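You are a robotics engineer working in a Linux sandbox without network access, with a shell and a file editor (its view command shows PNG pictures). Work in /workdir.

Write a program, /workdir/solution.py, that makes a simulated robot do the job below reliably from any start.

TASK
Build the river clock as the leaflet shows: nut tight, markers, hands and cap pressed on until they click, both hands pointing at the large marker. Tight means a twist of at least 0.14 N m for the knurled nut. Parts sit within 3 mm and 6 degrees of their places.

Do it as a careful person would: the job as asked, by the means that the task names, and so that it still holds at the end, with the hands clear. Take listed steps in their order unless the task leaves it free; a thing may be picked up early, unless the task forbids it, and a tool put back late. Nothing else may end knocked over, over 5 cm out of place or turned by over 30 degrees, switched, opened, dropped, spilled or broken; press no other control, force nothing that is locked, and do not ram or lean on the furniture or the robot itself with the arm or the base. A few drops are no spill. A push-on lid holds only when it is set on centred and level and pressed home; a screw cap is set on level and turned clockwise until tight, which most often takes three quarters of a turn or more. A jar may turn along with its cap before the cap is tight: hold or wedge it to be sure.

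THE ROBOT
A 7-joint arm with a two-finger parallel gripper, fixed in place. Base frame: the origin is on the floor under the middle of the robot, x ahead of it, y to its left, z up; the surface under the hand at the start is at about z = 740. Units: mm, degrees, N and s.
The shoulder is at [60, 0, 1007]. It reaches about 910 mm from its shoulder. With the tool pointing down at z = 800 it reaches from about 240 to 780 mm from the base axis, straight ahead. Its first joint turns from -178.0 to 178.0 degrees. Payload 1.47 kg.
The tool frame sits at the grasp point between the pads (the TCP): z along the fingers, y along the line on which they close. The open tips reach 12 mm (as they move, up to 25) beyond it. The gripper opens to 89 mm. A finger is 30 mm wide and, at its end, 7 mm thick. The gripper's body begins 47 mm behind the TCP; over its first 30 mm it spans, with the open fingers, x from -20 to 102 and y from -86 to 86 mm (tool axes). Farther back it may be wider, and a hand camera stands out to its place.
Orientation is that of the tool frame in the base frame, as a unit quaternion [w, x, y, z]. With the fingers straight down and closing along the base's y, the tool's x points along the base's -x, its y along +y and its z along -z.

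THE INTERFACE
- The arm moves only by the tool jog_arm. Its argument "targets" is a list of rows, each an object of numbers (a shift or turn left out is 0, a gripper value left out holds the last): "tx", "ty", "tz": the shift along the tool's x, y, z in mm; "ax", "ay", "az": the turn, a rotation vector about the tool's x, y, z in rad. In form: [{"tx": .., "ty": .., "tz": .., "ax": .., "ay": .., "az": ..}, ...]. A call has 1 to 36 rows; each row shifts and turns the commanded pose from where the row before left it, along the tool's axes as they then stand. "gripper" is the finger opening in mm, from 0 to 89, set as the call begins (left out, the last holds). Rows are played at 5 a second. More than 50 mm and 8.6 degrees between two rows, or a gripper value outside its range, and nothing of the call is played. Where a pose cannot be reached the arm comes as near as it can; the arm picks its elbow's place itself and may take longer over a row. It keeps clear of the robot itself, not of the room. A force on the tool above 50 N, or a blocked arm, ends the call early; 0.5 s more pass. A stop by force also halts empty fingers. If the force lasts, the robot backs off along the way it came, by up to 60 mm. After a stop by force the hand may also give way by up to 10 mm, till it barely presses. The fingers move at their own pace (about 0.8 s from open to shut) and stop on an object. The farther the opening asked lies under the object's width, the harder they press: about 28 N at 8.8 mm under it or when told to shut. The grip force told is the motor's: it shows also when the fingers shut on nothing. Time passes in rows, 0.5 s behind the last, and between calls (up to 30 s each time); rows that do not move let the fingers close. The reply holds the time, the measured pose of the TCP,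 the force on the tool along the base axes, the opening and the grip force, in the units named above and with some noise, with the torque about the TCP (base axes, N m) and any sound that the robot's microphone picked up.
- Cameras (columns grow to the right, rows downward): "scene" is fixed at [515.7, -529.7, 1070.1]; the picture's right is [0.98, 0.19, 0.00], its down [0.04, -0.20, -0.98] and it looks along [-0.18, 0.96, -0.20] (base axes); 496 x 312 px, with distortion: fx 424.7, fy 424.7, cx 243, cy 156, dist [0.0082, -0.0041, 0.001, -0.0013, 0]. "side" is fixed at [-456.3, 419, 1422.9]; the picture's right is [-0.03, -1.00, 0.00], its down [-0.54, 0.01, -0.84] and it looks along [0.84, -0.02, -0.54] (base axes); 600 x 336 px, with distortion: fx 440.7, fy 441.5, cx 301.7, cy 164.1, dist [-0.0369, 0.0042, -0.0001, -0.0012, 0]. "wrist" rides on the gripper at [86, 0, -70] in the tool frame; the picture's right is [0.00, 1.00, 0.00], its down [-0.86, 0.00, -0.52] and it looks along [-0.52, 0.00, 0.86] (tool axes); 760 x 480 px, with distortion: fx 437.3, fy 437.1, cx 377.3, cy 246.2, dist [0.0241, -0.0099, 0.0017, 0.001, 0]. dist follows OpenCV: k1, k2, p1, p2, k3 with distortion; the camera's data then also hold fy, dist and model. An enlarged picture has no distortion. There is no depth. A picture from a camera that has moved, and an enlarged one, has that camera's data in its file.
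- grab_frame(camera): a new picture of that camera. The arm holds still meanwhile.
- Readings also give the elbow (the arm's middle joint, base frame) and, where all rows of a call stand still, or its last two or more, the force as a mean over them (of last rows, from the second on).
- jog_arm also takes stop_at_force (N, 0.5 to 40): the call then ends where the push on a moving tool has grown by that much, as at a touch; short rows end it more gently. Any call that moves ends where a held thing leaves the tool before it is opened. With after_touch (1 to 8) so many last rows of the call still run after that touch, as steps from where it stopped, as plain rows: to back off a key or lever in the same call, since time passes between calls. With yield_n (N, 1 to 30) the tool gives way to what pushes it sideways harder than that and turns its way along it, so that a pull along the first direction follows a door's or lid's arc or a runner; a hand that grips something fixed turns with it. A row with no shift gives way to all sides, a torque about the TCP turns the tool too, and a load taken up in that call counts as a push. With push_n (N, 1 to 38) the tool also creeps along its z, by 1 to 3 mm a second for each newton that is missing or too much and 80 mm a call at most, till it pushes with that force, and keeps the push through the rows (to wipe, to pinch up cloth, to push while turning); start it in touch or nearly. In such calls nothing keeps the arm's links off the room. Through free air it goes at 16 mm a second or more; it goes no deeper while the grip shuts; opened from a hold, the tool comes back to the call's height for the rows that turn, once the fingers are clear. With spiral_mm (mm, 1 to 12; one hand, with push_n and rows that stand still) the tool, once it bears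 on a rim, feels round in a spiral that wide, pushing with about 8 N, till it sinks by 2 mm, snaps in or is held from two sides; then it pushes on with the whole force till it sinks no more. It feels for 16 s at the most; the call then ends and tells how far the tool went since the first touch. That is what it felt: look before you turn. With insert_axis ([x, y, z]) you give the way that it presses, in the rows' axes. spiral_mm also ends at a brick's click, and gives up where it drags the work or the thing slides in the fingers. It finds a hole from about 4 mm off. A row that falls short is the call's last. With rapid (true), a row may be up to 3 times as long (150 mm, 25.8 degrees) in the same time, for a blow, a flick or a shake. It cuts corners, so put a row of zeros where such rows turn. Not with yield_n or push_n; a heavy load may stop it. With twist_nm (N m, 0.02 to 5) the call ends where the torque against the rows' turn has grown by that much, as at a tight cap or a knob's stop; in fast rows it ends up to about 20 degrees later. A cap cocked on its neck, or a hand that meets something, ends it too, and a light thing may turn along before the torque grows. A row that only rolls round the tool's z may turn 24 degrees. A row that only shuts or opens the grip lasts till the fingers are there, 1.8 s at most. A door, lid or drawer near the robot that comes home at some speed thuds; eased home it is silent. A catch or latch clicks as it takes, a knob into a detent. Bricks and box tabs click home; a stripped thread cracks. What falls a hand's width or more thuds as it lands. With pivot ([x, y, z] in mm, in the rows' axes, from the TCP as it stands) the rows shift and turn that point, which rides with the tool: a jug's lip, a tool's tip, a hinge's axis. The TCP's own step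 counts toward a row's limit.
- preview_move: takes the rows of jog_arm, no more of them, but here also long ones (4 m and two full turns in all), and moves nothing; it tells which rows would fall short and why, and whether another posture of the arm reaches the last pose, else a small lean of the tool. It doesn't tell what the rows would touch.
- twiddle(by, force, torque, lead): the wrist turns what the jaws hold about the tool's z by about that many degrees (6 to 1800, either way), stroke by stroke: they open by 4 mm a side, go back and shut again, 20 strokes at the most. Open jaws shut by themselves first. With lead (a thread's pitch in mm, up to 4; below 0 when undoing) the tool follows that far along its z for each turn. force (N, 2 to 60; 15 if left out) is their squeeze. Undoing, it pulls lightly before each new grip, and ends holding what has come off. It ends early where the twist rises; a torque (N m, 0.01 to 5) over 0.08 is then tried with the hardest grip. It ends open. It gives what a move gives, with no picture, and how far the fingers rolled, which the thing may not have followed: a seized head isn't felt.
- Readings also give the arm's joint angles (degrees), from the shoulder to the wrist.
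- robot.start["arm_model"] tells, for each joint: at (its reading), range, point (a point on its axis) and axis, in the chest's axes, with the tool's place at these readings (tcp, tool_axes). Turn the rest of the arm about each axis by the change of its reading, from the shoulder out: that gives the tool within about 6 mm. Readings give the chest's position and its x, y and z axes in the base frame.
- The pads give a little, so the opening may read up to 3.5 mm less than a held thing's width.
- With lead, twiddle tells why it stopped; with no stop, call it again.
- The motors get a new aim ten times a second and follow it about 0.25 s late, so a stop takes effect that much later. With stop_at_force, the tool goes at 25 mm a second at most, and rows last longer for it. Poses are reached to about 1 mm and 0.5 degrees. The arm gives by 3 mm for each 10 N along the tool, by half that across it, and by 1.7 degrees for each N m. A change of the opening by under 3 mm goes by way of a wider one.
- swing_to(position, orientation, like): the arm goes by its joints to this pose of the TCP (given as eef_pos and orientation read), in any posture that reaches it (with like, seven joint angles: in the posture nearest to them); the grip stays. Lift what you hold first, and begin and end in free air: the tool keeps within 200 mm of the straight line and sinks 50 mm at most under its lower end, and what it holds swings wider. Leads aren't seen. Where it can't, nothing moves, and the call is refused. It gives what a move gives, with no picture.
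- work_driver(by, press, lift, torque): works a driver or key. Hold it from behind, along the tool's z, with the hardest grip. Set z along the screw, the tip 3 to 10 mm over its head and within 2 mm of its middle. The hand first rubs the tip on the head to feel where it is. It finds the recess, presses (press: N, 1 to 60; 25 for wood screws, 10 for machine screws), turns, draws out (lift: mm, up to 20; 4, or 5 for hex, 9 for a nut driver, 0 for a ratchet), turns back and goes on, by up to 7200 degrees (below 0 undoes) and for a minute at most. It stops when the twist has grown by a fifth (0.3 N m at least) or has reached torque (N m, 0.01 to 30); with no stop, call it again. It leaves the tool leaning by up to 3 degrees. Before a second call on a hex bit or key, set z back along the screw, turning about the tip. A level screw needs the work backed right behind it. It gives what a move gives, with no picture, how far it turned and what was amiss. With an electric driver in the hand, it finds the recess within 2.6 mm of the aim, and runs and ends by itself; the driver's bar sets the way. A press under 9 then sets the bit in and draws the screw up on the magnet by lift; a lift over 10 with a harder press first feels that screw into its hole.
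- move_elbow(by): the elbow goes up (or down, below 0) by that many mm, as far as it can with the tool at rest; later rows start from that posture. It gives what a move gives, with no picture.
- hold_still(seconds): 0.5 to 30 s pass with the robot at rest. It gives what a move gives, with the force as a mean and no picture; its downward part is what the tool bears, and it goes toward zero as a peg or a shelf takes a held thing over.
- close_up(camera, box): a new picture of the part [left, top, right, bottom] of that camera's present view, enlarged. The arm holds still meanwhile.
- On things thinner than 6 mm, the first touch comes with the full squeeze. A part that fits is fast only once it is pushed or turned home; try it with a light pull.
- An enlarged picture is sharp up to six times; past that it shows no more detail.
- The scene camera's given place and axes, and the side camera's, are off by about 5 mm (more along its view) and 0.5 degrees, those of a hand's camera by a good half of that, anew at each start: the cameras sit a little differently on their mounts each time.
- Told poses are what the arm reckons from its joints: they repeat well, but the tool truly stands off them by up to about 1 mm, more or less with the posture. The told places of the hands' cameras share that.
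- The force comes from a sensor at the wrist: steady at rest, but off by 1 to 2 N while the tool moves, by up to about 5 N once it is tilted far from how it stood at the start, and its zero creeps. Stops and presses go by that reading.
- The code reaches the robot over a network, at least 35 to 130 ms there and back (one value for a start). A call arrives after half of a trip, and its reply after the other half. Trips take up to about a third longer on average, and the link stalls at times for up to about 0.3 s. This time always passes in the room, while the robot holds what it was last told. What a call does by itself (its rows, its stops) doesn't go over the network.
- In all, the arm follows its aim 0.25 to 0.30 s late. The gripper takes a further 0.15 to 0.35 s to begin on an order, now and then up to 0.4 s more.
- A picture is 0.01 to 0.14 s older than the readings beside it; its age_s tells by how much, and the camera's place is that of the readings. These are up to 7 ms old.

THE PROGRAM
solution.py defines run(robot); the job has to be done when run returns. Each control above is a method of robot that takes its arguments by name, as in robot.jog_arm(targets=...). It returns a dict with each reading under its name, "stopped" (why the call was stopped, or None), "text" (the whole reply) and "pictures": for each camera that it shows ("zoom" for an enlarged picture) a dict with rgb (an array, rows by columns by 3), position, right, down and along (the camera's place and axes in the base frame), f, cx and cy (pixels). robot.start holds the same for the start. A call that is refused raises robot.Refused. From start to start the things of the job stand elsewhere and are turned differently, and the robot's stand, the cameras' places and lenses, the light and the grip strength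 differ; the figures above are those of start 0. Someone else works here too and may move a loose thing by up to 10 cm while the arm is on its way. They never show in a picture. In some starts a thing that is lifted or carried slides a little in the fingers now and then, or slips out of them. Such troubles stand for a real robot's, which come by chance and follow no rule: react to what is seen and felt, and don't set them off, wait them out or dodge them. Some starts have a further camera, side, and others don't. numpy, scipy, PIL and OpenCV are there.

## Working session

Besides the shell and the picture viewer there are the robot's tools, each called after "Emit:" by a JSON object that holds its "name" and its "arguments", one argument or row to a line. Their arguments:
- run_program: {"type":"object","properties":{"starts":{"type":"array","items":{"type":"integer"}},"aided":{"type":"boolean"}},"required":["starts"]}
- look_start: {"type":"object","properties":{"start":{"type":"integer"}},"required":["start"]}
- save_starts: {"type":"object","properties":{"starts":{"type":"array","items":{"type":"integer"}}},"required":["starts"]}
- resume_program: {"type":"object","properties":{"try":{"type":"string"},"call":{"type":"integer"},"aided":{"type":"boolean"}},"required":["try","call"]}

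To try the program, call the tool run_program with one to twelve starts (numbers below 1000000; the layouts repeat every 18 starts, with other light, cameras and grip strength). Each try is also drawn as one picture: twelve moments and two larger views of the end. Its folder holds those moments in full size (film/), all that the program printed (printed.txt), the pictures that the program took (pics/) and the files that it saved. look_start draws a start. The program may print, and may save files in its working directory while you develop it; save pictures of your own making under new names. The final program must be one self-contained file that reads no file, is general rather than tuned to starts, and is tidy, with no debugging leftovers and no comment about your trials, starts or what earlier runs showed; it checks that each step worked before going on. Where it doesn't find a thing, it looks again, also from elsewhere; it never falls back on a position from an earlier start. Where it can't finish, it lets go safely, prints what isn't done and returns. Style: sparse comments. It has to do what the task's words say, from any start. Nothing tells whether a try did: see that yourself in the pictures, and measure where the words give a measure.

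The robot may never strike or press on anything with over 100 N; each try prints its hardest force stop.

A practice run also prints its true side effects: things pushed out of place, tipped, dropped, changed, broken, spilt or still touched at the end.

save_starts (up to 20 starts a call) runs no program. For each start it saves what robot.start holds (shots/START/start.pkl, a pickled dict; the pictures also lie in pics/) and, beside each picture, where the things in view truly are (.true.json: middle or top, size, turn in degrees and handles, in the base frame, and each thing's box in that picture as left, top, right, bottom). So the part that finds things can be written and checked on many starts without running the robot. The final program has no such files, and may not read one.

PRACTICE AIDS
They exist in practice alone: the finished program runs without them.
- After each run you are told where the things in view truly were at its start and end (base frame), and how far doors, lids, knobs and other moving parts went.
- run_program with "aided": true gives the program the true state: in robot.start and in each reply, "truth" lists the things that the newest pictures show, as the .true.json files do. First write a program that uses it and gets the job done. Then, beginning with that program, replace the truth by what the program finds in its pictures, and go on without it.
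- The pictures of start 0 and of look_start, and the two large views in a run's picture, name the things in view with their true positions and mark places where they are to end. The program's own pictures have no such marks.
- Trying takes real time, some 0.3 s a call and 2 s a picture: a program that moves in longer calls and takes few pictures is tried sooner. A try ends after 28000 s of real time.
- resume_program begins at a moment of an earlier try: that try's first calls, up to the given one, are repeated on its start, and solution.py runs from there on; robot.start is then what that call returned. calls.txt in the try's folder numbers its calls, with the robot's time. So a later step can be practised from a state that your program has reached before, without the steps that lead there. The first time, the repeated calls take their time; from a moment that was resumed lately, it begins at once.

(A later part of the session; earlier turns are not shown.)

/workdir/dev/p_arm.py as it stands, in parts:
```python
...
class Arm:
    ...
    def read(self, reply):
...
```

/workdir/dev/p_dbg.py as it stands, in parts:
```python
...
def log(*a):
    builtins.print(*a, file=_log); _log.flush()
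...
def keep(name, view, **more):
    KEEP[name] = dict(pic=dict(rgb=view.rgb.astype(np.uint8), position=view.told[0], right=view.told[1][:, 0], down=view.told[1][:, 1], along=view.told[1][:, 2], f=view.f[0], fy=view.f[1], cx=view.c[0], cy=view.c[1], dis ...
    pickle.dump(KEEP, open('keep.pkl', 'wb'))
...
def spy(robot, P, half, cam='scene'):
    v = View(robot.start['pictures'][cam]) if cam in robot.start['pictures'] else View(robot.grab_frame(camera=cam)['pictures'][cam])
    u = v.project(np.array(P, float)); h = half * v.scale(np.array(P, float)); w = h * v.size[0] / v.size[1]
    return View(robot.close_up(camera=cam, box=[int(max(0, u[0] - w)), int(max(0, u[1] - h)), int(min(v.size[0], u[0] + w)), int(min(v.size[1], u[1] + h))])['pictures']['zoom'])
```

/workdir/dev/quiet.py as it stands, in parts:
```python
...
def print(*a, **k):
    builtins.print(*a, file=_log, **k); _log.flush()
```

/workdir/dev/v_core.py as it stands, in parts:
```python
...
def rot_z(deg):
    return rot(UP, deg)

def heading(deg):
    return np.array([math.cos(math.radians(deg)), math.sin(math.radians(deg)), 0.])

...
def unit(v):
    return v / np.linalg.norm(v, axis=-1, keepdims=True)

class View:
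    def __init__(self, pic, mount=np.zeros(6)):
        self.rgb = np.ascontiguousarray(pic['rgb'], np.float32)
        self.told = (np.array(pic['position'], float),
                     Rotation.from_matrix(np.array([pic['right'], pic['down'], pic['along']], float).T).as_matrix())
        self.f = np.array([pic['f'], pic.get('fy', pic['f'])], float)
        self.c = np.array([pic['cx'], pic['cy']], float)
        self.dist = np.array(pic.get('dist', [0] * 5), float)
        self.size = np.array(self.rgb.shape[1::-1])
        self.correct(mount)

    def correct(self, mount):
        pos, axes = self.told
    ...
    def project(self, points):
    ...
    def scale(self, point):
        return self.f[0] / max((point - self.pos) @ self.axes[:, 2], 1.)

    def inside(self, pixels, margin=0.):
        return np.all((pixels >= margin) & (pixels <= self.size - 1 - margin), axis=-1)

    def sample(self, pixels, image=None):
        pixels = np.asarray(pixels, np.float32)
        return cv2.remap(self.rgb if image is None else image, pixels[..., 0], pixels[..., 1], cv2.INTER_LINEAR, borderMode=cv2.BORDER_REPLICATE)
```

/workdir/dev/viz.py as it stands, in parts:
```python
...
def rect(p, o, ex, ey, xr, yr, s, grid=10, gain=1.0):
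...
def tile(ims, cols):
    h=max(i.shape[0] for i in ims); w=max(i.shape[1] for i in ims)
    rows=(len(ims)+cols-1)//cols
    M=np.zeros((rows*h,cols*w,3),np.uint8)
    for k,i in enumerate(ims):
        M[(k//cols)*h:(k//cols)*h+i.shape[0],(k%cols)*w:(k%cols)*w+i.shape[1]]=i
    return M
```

```bash
cd /workdir; d=$(ls -d runs/* | tail -1); cut -c1-210 $d/log.txt | sed 's/ j \[[^]]*\]//; s/ T \[[^]]*\]//'
```

```text
  1 0.0 __init__ [ 425.8  180.7 1060. ]  F [0. 0. 0.] w 88.7 0.0 
  3 6.3 swing<calibrate0 [244.  607.6 907.9] [-181.8  426.9 -152.1] F [0.1 0.2 0. ] w 88.7 0.0 
  4 7.6 move<calibrate0 [244.9 606.9 907.8] [ 0.5 -0.4 -0.2] F [-0.3 -0.   0.2] w 88.7 0.0 
  6 11.1 swing<calibrate0 [233.  633.8 878.3] [-11.4  26.5 -29.7] F [0.2 0.2 0.4] w 88.7 0.0 
  7 12.4 move<calibrate0 [232.4 634.7 877.5] [-0.3  0.5 -0.5] F [0.  0.1 0.2] w 88.7 0.0 
  9 15.9 swing<calibrate0 [209.4 616.6 908.2] [-23.3 -17.6  30.2] F [ 0.3  0.  -0.2] w 88.7 0.0 
  10 17.2 move<calibrate0 [208.5 617.1 908.3] [-0.5  0.2  0.3] F [-0.  -0.  -0.1] w 88.7 0.1 
cal [ -1.1   -1.91   1.14   0.11   0.52  -0.43 229.73 627.33 777.99 -23.52] 0.19652604910747207
  12 20.8 swing [403.  529.7 922.4] [194.  -87.2  14.4] F [-0.3  0.4  0.1] w 88.7 0.1 
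  13 22.1 move<settle [402.7 529.9 921.8] [-0.3 -0.1 -0.2] F [-0.2  0.   0.4] w 88.7 0.1 
  14 23.4 move<settle [403.7 530.8 921.7] [ 0.7  0.8 -0.3] F [-0.1  0.   0.2] w 88.7 0.1 
  15 24.6 move<settle [402.5 529.8 921.5] [-0.5 -0.2 -0.5] F [-0.1 -0.   0.3] w 88.7 0.1 
  16 25.9 move<settle [402.5 529.9 922.6] [-0.5 -0.1  0.6] F [-0. -0.  0.] w 88.7 0.0 
  18 28.6 swing [416.  466.2 921.6] [ 13.  -63.8  -0.4] F [0.1 0.2 0.4] w 88.7 0.1 
  19 29.9 move<settle [417.2 466.2 922.7] [ 0.6 -0.2  0.7] F [0.  0.1 0.2] w 88.7 0.1 
  20 31.2 move<settle [416.9 467.2 921.7] [ 0.3  0.8 -0.3] F [0.  0.2 0. ] w 88.7 0.1 
  21 32.5 move<settle [416.2 466.1 921.9] [-0.4 -0.3 -0.1] F [-0.1  0.2  0.4] w 88.7 0.0 
  22 33.8 move<settle [416.2 466.1 921.9] [-0.4 -0.3 -0.1] F [-0.1  0.3  0.3] w 88.7 0.0 
  24 38.1 swing [338.6 516.7 922.2] [-78.   50.3   0.2] F [ 0.1 -0.2  0. ] w 88.7 0.0 
  25 39.4 move<settle [340.2 515.8 922.2] [ 0.8 -0.6  0.2] F [-0.  -0.1  0.1] w 88.7 0.0 
  26 40.6 move<settle [339.1 516.5 922. ] [-0.3  0.1  0. ] F [-0.2  0.2  0.1] w 88.7 0.0 
  27 41.9 move<settle [339.1 516.4 921.8] [-0.3  0.  -0.2] F [-0.2 -0.1  0. ] w 88.7 0.0 
  28 43.2 move<settle [340.  516.9 921.4] [ 0.6  0.5 -0.6] F [-0.1  0.1  0.2] w 88.7 0.1 
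  30 45.2 grip [340.  516.9 921.5] [ 0.6  0.5 -0.5] F [-0.2  0.2  0.2] w 19.6 0.1 
  31 48.7 move<settle [377.8 491.1 832. ] [-0.2 -0.3  0. ] F [-0.2  0.1  0.2] w 19.6 0.1 
  32 50.0 move<settle [378.4 491.3 832.1] [ 0.4 -0.1  0.1] F [-0.2 -0.1  0.2] w 19.6 0.1 
  33 51.2 move<settle [377.4 492.3 831.9] [-0.6  0.9 -0.1] F [-0.  -0.  -0.1] w 19.6 0.1 
  34 52.5 move<settle [378.7 491.3 832.1] [ 0.7 -0.1  0.1] F [-0.2 -0.2  0.1] w 19.6 0.0 
  36 54.1 move<settle [377.6 491.2 787. ] [-0.4 -0.2  0. ] F [0.  0.3 0.2] w 19.6 0.1 
  37 55.4 move<settle [378.6 491.3 787.3] [ 0.6 -0.1  0.3] F [-0.2 -0.1  0.2] w 19.6 0.1 
  38 56.7 move<settle [377.8 491.4 786.3] [-0.2  0.  -0.7] F [-0.1  0.1  0.4] w 19.6 0.1 
  39 58.0 move<settle [377.5 491.  787.2] [-0.5 -0.4  0.2] F [ 0.   0.2 -0.1] w 19.6 0.0 
  40 60.8 move<shift [378.3 491.6 778.3] [0.3 0.2 6.3] F [-0.2  0.2  0.9] w 19.6 0.1 stopped in row 11: the force on the tool changed by as much as was aske
  41 62.0  [378.3 491.6 778.3] [0. 0. 0.] F [-0.1  0.3  0.8] w 19.6 0.1 
  42 63.5 move<shift [378.3 491.6 778.3] [ 0.   0.  -0.5] F [0.1 0.3 0.9] w 19.6 0.0 
  43 65.0 move<shift [378.1 491.8 779.6] [-0.2  0.2  0.3] F [-0.2 -0.1  0.3] w 19.6 0.0 
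  44 66.4 move<shift [378.3 491.4 787.2] [ 0.  -0.2 -0.1] F [ 0.  -0.   0.1] w 19.6 0.1 
  45 67.7 move<settle [378.3 491.3 787.2] [ 0.3 -0.1  0.2] F [-0.1  0.2  0.2] w 19.6 0.0 
  46 69.0 move<settle [377.6 491.  787. ] [-0.4 -0.4  0. ] F [-0.1 -0.   0.2] w 19.6 0.0 
  47 70.3 move<settle [378.1 491.7 787.1] [0.1 0.3 0.1] F [-0.2 -0.4  0.3] w 19.6 0.1 
  48 71.6 move<settle [378.3 491.5 787. ] [0.3 0.1 0. ] F [-0.1 -0.2  0.2] w 19.6 0.0 
  49 73.6 move<shift [378.1 491.4 778.4] [0.1 0.  6.4] F [-0.4  0.   0.3] w 19.6 0.1 stopped in row 7: the force on the tool changed by as much as was asked
  50 74.8  [378.1 491.4 778.4] [0. 0. 0.] F [-0.4 -0.2  0.2] w 19.6 0.1 
  51 76.3 move<shift [378.1 491.4 778.4] [ 0.   0.  -0.5] F [-0.5 -0.2  0.1] w 19.6 0.0 
  52 77.8 move<shift [378.  491.3 779.5] [-0.1 -0.1  0.1] F [-0.3 -0.2  0.1] w 19.6 0.0 
  53 79.3 move<shift [377.9 491.3 787.5] [-0.2 -0.1  0.1] F [-0.2 -0.   0.2] w 19.6 0.1 
  54 80.5 move<settle [377.7 491.2 787.5] [-0.3 -0.2  0.5] F [-0.2 -0.2  0. ] w 19.6 0.0 
  55 81.8 move<settle [378.  491.2 786.5] [ 0.  -0.2 -0.5] F [0.  0.1 0.5] w 19.6 0.1 
  56 83.1 move<settle [378.2 491.8 786.6] [ 0.2  0.4 -0.4] F [-0.1 -0.   0.4] w 19.6 0.0 
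  57 84.3 move<settle [377.9 491.5 787.5] [-0.1  0.1  0.5] F [-0.2 -0.1  0.3] w 19.6 0.0 
  58 85.8 move<shift [378.7 491.5 778.2] [0.7 0.1 6.2] F [-0.1 -0.3  1.3] w 19.6 0.1 stopped in row 3: the force on the tool changed by as much as was asked
  59 87.0  [377.4 491.  778.4] [-1.3 -0.5  0.2] F [ 0.1 -0.2  0.6] w 19.6 0.0 
  60 88.5 move<shift [377.5 491.1 778.4] [-1.2 -0.4 -0.3] F [ 0.  -0.   0.4] w 19.6 0.0 
  61 90.0 move<shift [377.7 491.4 779.4] [-1.  -0.1  0.2] F [-0.2 -0.   0.2] w 19.6 0.1 
  62 91.5 move<shift [377.9 491.6 787.4] [-0.8  0.1  0.2] F [-0.2 -0.2  0.1] w 19.6 0.0 
  63 92.7 move<settle [377.2 491.5 787.4] [-0.8  0.1  0.4] F [-0.2  0.   0.2] w 19.6 0.0 
  64 94.1 move<settle [378.  491.7 786.3] [ 0.   0.3 -0.7] F [-0.3  0.1  0.2] w 19.6 0.0 
  65 95.3 move<settle [378.  490.5 787.4] [ 0.  -0.9  0.4] F [-0.2  0.2  0.1] w 19.6 0.0 
  66 96.6 move<settle [377.9 491.4 787.1] [-0.1  0.   0.1] F [-0.1 -0.1  0.2] w 19.6 0.0 
  67 97.9 move<shift [377.9 491.4 787.1] [-0.3  0.   0.1] F [-0.2  0.   0.3] w 19.6 0.0 
  68 99.1 move<shift [377.9 491.4 787.1] [-0.5  0.   0.1] F [-0.2  0.   0.4] w 19.6 0.1 
  69 100.4 move<shift [378.9 491.4 787.2] [0.3 0.  0.2] F [-0.1  0.2  0.4] w 19.6 0.1 
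  70 101.7 move<shift [378.9 491.4 787.2] [0.5 0.  0.2] F [-0.3  0.1  0.4] w 19.6 0.0 
  71 103.0 move<shift [377.9 491.5 787.3] [-0.3  0.1  0.3] F [-0.3  0.   0.1] w 19.6 0.1 
  72 104.3 move<shift [377.9 491.5 787.2] [-0.1  0.1  0.2] F [-0.2  0.1  0. ] w 19.6 0.0 
  73 105.6 move<shift [377.9 491.5 787.2] [-0.6  0.1  0.2] F [-0.2  0.   0. ] w 19.6 0.0 
  74 106.9 move<shift [377.9 491.5 787.2] [-0.1  0.1  0.2] F [ 0.  -0.1  0. ] w 19.6 0.1 
  75 108.4 move<shift [378.3 490.5 916.6] [ 0.3 -0.9 -0.4] F [-0.2 -0.2 -0.2] w 19.6 0.1 
  76 110.2 grip [378.4 490.8 917. ] [ 0.4 -0.6  0. ] F [-0.2  0.2  0.1] w 88.7 0.0 
  78 112.5 move<settle [204.3 421.1 870.1] [0.3 0.1 0.1] F [-0.4 -0.2  0.1] w 88.7 0.1 
  79 113.7 move<settle [204.3 421.4 870.1] [0.3 0.4 0.1] F [-0.2 -0.2  0. ] w 88.7 0.1 
  80 115.0 move<settle [203.4 421.3 870.5] [-0.6  0.3  0.5] F [0.4 0.2 0.1] w 88.7 0.1 
  81 116.3 move<settle [204.7 420.5 869. ] [ 0.7 -0.5 -1. ] F [ 0.  -0.4  0.3] w 88.7 0.1 
  83 118.8 move<settle [204.  420.5 869.3] [ 0.  -0.5 -0.7] F [-0.1 -0.2  0.1] w 88.7 0.0 
  84 120.0 move<settle [203.9 420.7 870.4] [-0.1 -0.3  0.4] F [-0.1 -0.2  0.1] w 88.7 0.0 
  85 121.3 move<settle [203.5 421.6 870.3] [-0.5  0.6  0.3] F [0.2 0.  0.2] w 88.7 0.1 
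  86 122.6 move<settle [205.  421.1 869.2] [ 1.   0.1 -0.8] F [ 0.1 -0.3  0.2] w 88.7 0.1 
```

```bash
cd /workdir
cd dev; cat > t1.py <<'EOF'
from v_core import *
from viz import tile
import pickle
K=pickle.load(open('../runs/009_start0/keep.pkl','rb'))
def draw(v,curves,s=1,col=(0,255,0)):
    im=cv2.resize(v.rgb.astype(np.uint8)[...,::-1],None,fx=s,fy=s,interpolation=cv2.INTER_CUBIC)
    for c in curves:
        cv2.polylines(im,[(((v.project(c)+.5)*s-.5)*16).astype(np.int32)],True,col,1,cv2.LINE_AA,4)
    return im
J=np.array([378.,491.4,752]); R=rot_z(-45)
def box(x0,x1,y0,y1,z): return J+np.array([[x0,y0,z],[x1,y0,z],[x1,y1,z],[x0,y1,z]])@R.T
def circ(x,y,r,z): return J+np.array([[x,y,z]+r*heading(a) for a in range(0,360,15)])@R.T
C=[box(-100,100,-95,100,0),box(-40,40,-87,-75,30),box(-28.5,28.5,-28.5,28.5,6)]+[circ(x,y,7,18) for x in(-49.5,49.5) for y in (-49.5,49.5)]
ims=[]
for k in ('jig0','jig1'):
    v=View(K[k]['pic'],K[k]['mount']); ims.append(draw(v,C,1.6)[0:720,200:1050])
for k in ('fingers','mov1'):
    ims.append(K[k]['pic']['rgb'][...,::-1])
cv2.imwrite('../m1.png',tile(ims,2))
EOF
python3 t1.py
```

```text
(no output)
```

View /workdir/m1.png

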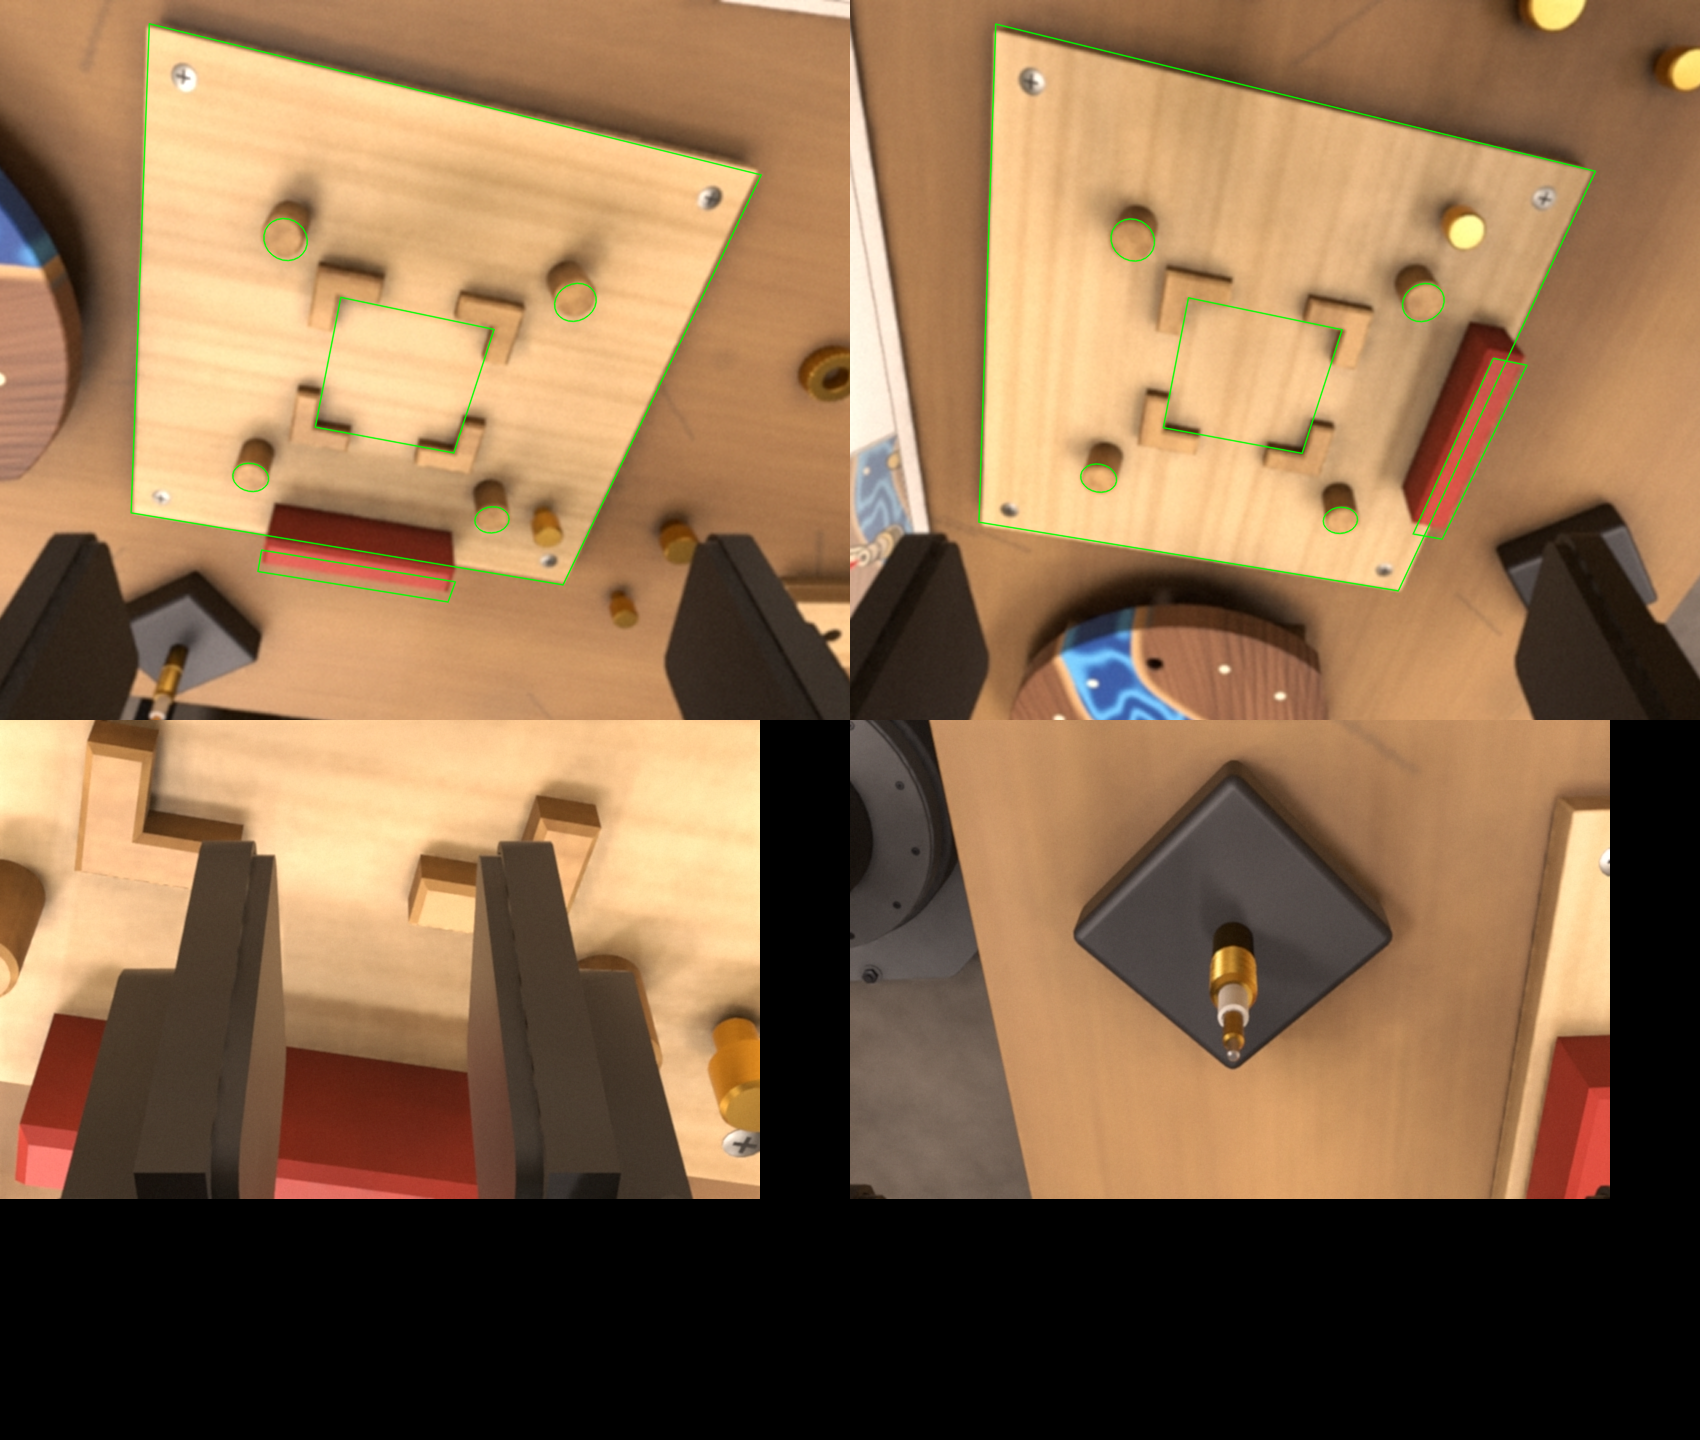

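```bash
cd /workdir/dev; cat > p_edge.py <<'EOF'


def line(a, b, n):
    a, b = np.array(a, float), np.array(b, float)
    return np.hstack([a + (b - a) * ((np.arange(n) + .5) / n)[:, None], np.tile(unit(b - a), (n, 1))])


def outline(corners, z, spacing):
    pairs = zip(corners, corners[1:] + corners[:1])
    return np.vstack([line((*a, z), (*b, z), max(2, int(math.dist(a, b) / spacing))) for a, b in pairs])


def ring(radius, z, n, centre=(0., 0.)):
    a = np.arange(n) * 2 * np.pi / n
    c, s = np.cos(a), np.sin(a)
    return np.stack([centre[0] + radius * c, centre[1] + radius * s, np.full(n, float(z)), -s, c, 0 * a], 1)


def placed(edges, pos, axes):
    return np.hstack([edges[:, :3] @ axes.T + pos, edges[:, 3:] @ axes.T])


def find_edges(view, edges, reach, bright_inside=False):
    """For each model point: the picture's edge across it, the normal there and the edge's strength."""
    pixels = view.project(edges[:, :3])
    along = view.project(edges[:, :3] + .2 * edges[:, 3:]) - pixels + 1e-9
    normals = unit(along[:, ::-1] * [1, -1])
    span = max(reach * view.scale(edges[:, :3].mean(0)), 1.5)
    steps = np.arange(-math.ceil(2 * span) - 4, math.ceil(2 * span) + 5) / 2
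    strip = view.sample(pixels[:, None] + steps[:, None] * normals[:, None], view.tone())
    slope = ndimage.gaussian_filter1d(strip, 1.5, axis=1, order=1)
    strength = np.maximum(slope.sum(2), 0) if bright_inside else np.linalg.norm(slope, axis=2)
    peak = (strength >= np.roll(strength, 1, 1)) & (strength > np.roll(strength, -1, 1)) & (np.abs(steps) <= span)
    best = np.clip(np.argmax(peak * np.sqrt(strength) * np.exp(-(steps / span) ** 2), 1), 1, len(steps) - 2)
    rows = np.arange(len(edges))
    low, top, high = (strength[rows, best + k] for k in (-1, 0, 1))
    offset = steps[best] + .25 * np.clip((high - low) / np.maximum(2 * top - low - high, 1e-9), -1, 1)
    return pixels + offset[:, None] * normals, normals, top * peak[rows, best] * view.inside(pixels, 3)


def fit_edges(views, model, frame, start, reaches, spread, bright_inside=False):
    """Fit frame(x) so that model(view, pos, axes) lies on the pictures' edges; gives x and the share that does."""
    x = start = np.array(start, float)
    for reach in reaches:
        marks = []
        for view in views:
            edges = model(view, *frame(x))
            found, normals, strength = find_edges(view, placed(edges, *frame(x)), reach, bright_inside)
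            weight = np.sqrt(np.minimum(strength / (np.percentile(strength, 60) + 1e-6), 1))
            marks.append((view, edges[:, :3], found, normals / view.scale(frame(x)[0]), weight, strength))

        def misfit(y):
            pos, axes = frame(y)
            return np.concatenate([((v.project(p @ axes.T + pos) - f) * n).sum(1) * w for v, p, f, n, w, _ in marks]
                                  + [(y - start) / spread * .3])

        x = least_squares(misfit, x, loss='cauchy', f_scale=reach / 4, max_nfev=12).x
    strength = np.concatenate([m[5] for m in marks])
    grain = np.concatenate([np.full(len(m[5]), max(.3, .7 / m[0].scale(frame(x)[0]))) for m in marks])
    return x, float(np.mean((np.abs(misfit(x)[:len(grain)]) < grain) & (strength > .006)))


def level_frame(x):
    return np.array(x[:3]), rot_z(x[3])
EOF
python3 - <<'EOF'
s=open('v_core.py').read()
s=s.replace("""        self.correct(mount)

    def correct""","""        self.toned = None
        self.correct(mount)

    def tone(self):
        if self.toned is None:
            self.toned = cv2.GaussianBlur(np.log(self.rgb + 20), (0, 0), .8)
        return self.toned

    def correct""")
open('v_core.py','w').write(s)
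EOF
cat > t2.py <<'EOF'
exec(open('v_core.py').read()); exec(open('p_edge.py').read())
import pickle
np.set_printoptions(precision=2,suppress=True,linewidth=200)
K=pickle.load(open('../runs/009_start0/keep.pkl','rb'))
V=[View(K[k]['pic'],K[k]['mount']) for k in ('jig0','jig1','jig2')]
B=outline([(-100,-95),(100,-95),(100,100),(-100,100)],0,6)
for vs in ([V[0]],[V[1]],[V[2]],V):
    x,q=fit_edges(vs,lambda *a:B,level_frame,[378,491.4,752,-45],(3,1.5,1),np.array([5,5,5,3.]),True); print(x,q)
J,R=level_frame(x)
for sx in(-1,1):
  for sy in (-1,1):
    for name,m,c,br in (('post',ring(6.3,0,24),[49.5*sx,49.5*sy,18],True),('screw',ring(4,0,24),[88*sx,88 if sy>0 else -83,0],False)):
        y,q=fit_edges(V,lambda *a:m,lambda y:(J+R@y,R),c,(1.5,1,.7),np.array([5,5,5.]),br); print(name,y,round(q,2),end='   ')
    print()
from viz import *
ims=[]
for k in ('jig0','jig1','jig2'):
    v=V[['jig0','jig1','jig2'].index(k)]; p=dict(K[k]['pic'],position=v.pos,right=v.axes[:,0],down=v.axes[:,1],along=v.axes[:,2])
    ims.append(rect(p,J+[0,0,26],R[:,0],-R[:,1],(-55,55),(55,100),5,5))
for k in ('jig0','jig1','jig2'):
    v=V[['jig0','jig1','jig2'].index(k)]; p=dict(K[k]['pic'],position=v.pos,right=v.axes[:,0],down=v.axes[:,1],along=v.axes[:,2])
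    ims.append(rect(p,J+[0,0,0],R[:,0],-R[:,1],(-55,55),(55,100),5,5))
cv2.imwrite('../m1.png',tile(ims,3))
EOF
python3 t2.py
```

```text
[378.1  491.73 751.32 -44.47] 0.9
[377.32 491.59 752.27 -44.5 ] 0.8615384615384616
[378.18 491.95 751.64 -44.5 ] 0.9230769230769231
[377.93 491.96 751.89 -44.46] 0.7256410256410256
post [-50.41 -50.17  16.39] 0.47   screw [-88.01 -82.46   0.67] 0.61   
post [-50.33  49.59  16.24] 0.43   screw [-87.87  87.79   0.54] 0.74   
post [ 50.08 -50.71  15.99] 0.54   screw [ 87.79 -83.06   0.06] 0.71   
post [49.94 49.05 15.6 ] 0.39   screw [87.98 87.91  0.31] 0.67   
```

View /workdir/m1.png

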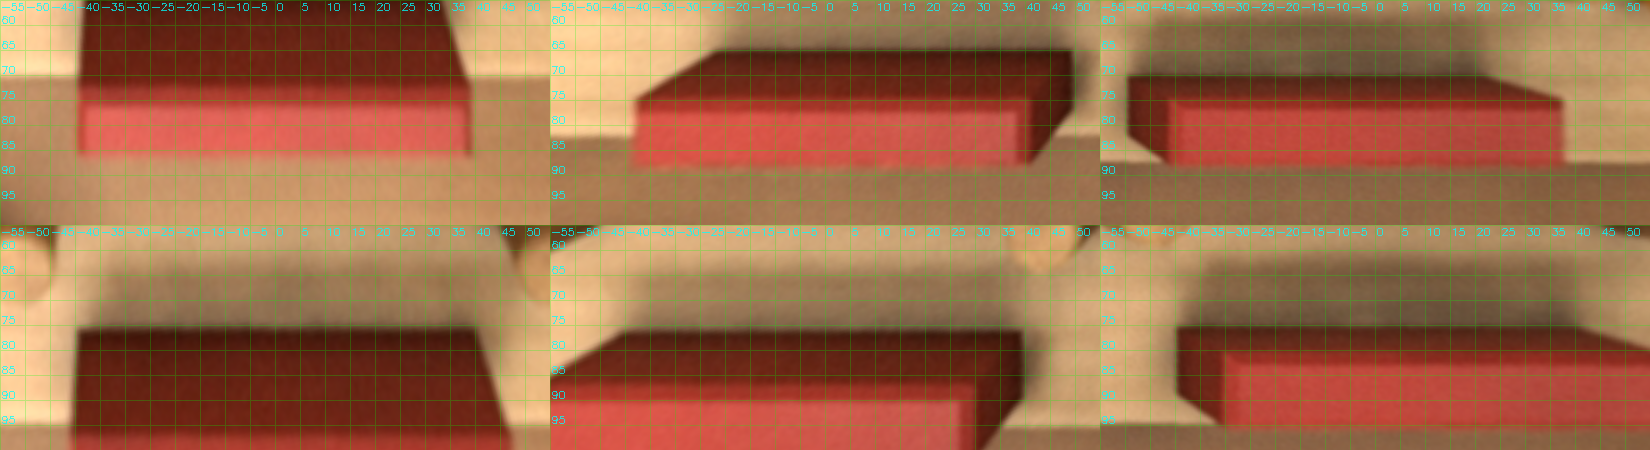

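```bash
cd /workdir; ls; ls dev runs shots
```

```text
all_scene0.png
all_scene1.png
all_side0.png
all_side1.png
all_wrist0.png
all_wrist1.png
dev
m1.png
m2.png
m3.png
mont.py
pics
runs
shots
solution.py
start0
dev:
data.py
e1.py
e2.py
e3.py
lib0.py
p_arm.py
p_cal0.py
p_dbg.py
p_edge.py
quiet.py
t1.py
t2.py
t_cal.py
t_ik.py
v_core.py
viz.py

runs:
002_start0
003_start0
004_start0
005_start0
006_start0
007_start0
007_start1
007_start2
007_start4
007_start7
007_start9
008_start10
008_start11
008_start12
008_start13
008_start14
008_start15
008_start16
008_start17
008_start3
008_start5
008_start6
008_start8
009_start0

shots:
0
1
10
11
12
13
14
15
16
17
2
3
4
5
6
7
8
9
```

```bash
cd /workdir/dev; cat v_core.py p_dbg.py p_edge.py
```

```text
import math

import cv2
import numpy as np
from scipy import ndimage
from scipy.optimize import least_squares
from scipy.spatial.transform import Rotation

UP = np.array([0., 0., 1.])
TABLE = 740.

def rot(axis, deg):
    return Rotation.from_rotvec(np.asarray(axis, float) * math.radians(deg)).as_matrix()

def rot_z(deg):
    return rot(UP, deg)

def heading(deg):
    return np.array([math.cos(math.radians(deg)), math.sin(math.radians(deg)), 0.])

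def bearing(v):
    return math.degrees(math.atan2(v[1], v[0]))

def wrap(deg, period=360.):
    return (deg + period / 2) % period - period / 2

def unit(v):
    return v / np.linalg.norm(v, axis=-1, keepdims=True)

class View:
    def __init__(self, pic, mount=np.zeros(6)):
        self.rgb = np.ascontiguousarray(pic['rgb'], np.float32)
        self.told = (np.array(pic['position'], float),
                     Rotation.from_matrix(np.array([pic['right'], pic['down'], pic['along']], float).T).as_matrix())
        self.f = np.array([pic['f'], pic.get('fy', pic['f'])], float)
        self.c = np.array([pic['cx'], pic['cy']], float)
        self.dist = np.array(pic.get('dist', [0] * 5), float)
        self.size = np.array(self.rgb.shape[1::-1])
        self.toned = None
        self.correct(mount)

    def tone(self):
        if self.toned is None:
            self.toned = cv2.GaussianBlur(np.log(self.rgb + 20), (0, 0), .8)
        return self.toned

    def correct(self, mount):
        pos, axes = self.told
        self.pos = pos + axes @ mount[:3]
        self.axes = axes @ Rotation.from_rotvec(np.radians(mount[3:])).as_matrix()

    def project(self, points):
        q = (np.asarray(points) - self.pos) @ self.axes
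        depth = np.maximum(q[..., 2], 1.)
        x, y = np.clip(q[..., 0] / depth, -1.6, 1.6), np.clip(q[..., 1] / depth, -1.6, 1.6)
        k1, k2, p1, p2, k3 = self.dist
        r2 = x * x + y * y
        gain = 1 + r2 * (k1 + r2 * (k2 + r2 * k3))
        return self.c + self.f * np.stack([x * gain + 2 * p1 * x * y + p2 * (r2 + 2 * x * x),
                                           y * gain + 2 * p2 * x * y + p1 * (r2 + 2 * y * y)], -1)

    def on_plane(self, pixels, z):
        n = ((np.asarray(pixels, float) - self.c) / self.f).reshape(-1, 1, 2)
        n = cv2.undistortPoints(n, np.eye(3), self.dist).reshape(-1, 2)
        rays = np.c_[n, np.ones(len(n))] @ self.axes.T
        return (self.pos + rays * (z - self.pos[2]) / rays[:, 2:]).reshape(np.shape(pixels)[:-1] + (3,))

    def scale(self, point):
        return self.f[0] / max((point - self.pos) @ self.axes[:, 2], 1.)

    def inside(self, pixels, margin=0.):
        return np.all((pixels >= margin) & (pixels <= self.size - 1 - margin), axis=-1)

    def sample(self, pixels, image=None):
        pixels = np.asarray(pixels, np.float32)
        return cv2.remap(self.rgb if image is None else image, pixels[..., 0], pixels[..., 1], cv2.INTER_LINEAR, borderMode=cv2.BORDER_REPLICATE)
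import builtins, pickle, sys
_log = open('log.txt', 'w')
_STD = ('time','eef_pos','orientation','wrist_force','torque','grip_width','grip_force','joint angles','elbow','chest position','chest axes','mean force',"joints allow a turn about the tool's z of")
np.set_printoptions(precision=2, suppress=True, linewidth=200)
def log(*a):
    builtins.print(*a, file=_log); _log.flush()
def trace(a):
    r = a.reply
    fr = sys._getframe(2); names = []
    while fr and len(names) < 4 and fr.f_code.co_name not in ('run', '<module>'):
        if fr.f_code.co_name not in ('jog',): names.append(fr.f_code.co_name)
        fr = fr.f_back
    d = (a.pos - a.aim[0]).round(1) if hasattr(a, 'aim') else ''
    log(' ', getattr(a.robot, '_n', ''), '%.1f' % r['time'], '<'.join(names), a.pos, d, 'F', a.force.round(1), 'T', a.torque, 'w', r['grip_width'], r['grip_force'], 'j', a.joints.round().astype(int), r['stopped'] or '', *[l for l in r['text'].split('\n') if l.split(':')[0] not in _STD])
KEEP = {}
def keep(name, view, **more):
    KEEP[name] = dict(pic=dict(rgb=view.rgb.astype(np.uint8), position=view.told[0], right=view.told[1][:, 0], down=view.told[1][:, 1], along=view.told[1][:, 2], f=view.f[0], fy=view.f[1], cx=view.c[0], cy=view.c[1], dist=view.dist), **more)
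    pickle.dump(KEEP, open('keep.pkl', 'wb'))
def true(robot, name):
    t = robot.start['truth'] + robot.grab_frame(camera='scene').get('truth', [])
    return [x for x in t if x['name'] == name]
def spy(robot, P, half, cam='scene'):
    v = View(robot.start['pictures'][cam]) if cam in robot.start['pictures'] else View(robot.grab_frame(camera=cam)['pictures'][cam])
    u = v.project(np.array(P, float)); h = half * v.scale(np.array(P, float)); w = h * v.size[0] / v.size[1]
    return View(robot.close_up(camera=cam, box=[int(max(0, u[0] - w)), int(max(0, u[1] - h)), int(min(v.size[0], u[0] + w)), int(min(v.size[1], u[1] + h))])['pictures']['zoom'])


def line(a, b, n):
    a, b = np.array(a, float), np.array(b, float)
    return np.hstack([a + (b - a) * ((np.arange(n) + .5) / n)[:, None], np.tile(unit(b - a), (n, 1))])


def outline(corners, z, spacing):
    pairs = zip(corners, corners[1:] + corners[:1])
    return np.vstack([line((*a, z), (*b, z), max(2, int(math.dist(a, b) / spacing))) for a, b in pairs])


def ring(radius, z, n, centre=(0., 0.)):
    a = np.arange(n) * 2 * np.pi / n
    c, s = np.cos(a), np.sin(a)
    return np.stack([centre[0] + radius * c, centre[1] + radius * s, np.full(n, float(z)), -s, c, 0 * a], 1)


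def placed(edges, pos, axes):
    return np.hstack([edges[:, :3] @ axes.T + pos, edges[:, 3:] @ axes.T])


def find_edges(view, edges, reach, bright_inside=False):
    """For each model point: the picture's edge across it, the normal there and the edge's strength."""
    pixels = view.project(edges[:, :3])
    along = view.project(edges[:, :3] + .2 * edges[:, 3:]) - pixels + 1e-9
    normals = unit(along[:, ::-1] * [1, -1])
    span = max(reach * view.scale(edges[:, :3].mean(0)), 1.5)
    steps = np.arange(-math.ceil(2 * span) - 4, math.ceil(2 * span) + 5) / 2
    strip = view.sample(pixels[:, None] + steps[:, None] * normals[:, None], view.tone())
    slope = ndimage.gaussian_filter1d(strip, 1.5, axis=1, order=1)
    strength = np.maximum(slope.sum(2), 0) if bright_inside else np.linalg.norm(slope, axis=2)
    peak = (strength >= np.roll(strength, 1, 1)) & (strength > np.roll(strength, -1, 1)) & (np.abs(steps) <= span)
    best = np.clip(np.argmax(peak * np.sqrt(strength) * np.exp(-(steps / span) ** 2), 1), 1, len(steps) - 2)
    rows = np.arange(len(edges))
    low, top, high = (strength[rows, best + k] for k in (-1, 0, 1))
    offset = steps[best] + .25 * np.clip((high - low) / np.maximum(2 * top - low - high, 1e-9), -1, 1)
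    return pixels + offset[:, None] * normals, normals, top * peak[rows, best] * view.inside(pixels, 3)


def fit_edges(views, model, frame, start, reaches, spread, bright_inside=False):
    """Fit frame(x) so that model(view, pos, axes) lies on the pictures' edges; gives x and the share that does."""
    x = start = np.array(start, float)
    for reach in reaches:
        marks = []
        for view in views:
            edges = model(view, *frame(x))
            found, normals, strength = find_edges(view, placed(edges, *frame(x)), reach, bright_inside)
            weight = np.sqrt(np.minimum(strength / (np.percentile(strength, 60) + 1e-6), 1))
            marks.append((view, edges[:, :3], found, normals / view.scale(frame(x)[0]), weight, strength))

        def misfit(y):
            pos, axes = frame(y)
            return np.concatenate([((v.project(p @ axes.T + pos) - f) * n).sum(1) * w for v, p, f, n, w, _ in marks]
                                  + [(y - start) / spread * .3])

        x = least_squares(misfit, x, loss='cauchy', f_scale=reach / 4, max_nfev=12).x
    strength = np.concatenate([m[5] for m in marks])
    grain = np.concatenate([np.full(len(m[5]), max(.3, .7 / m[0].scale(frame(x)[0]))) for m in marks])
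    return x, float(np.mean((np.abs(misfit(x)[:len(grain)]) < grain) & (strength > .006)))


def level_frame(x):
    return np.array(x[:3]), rot_z(x[3])
```

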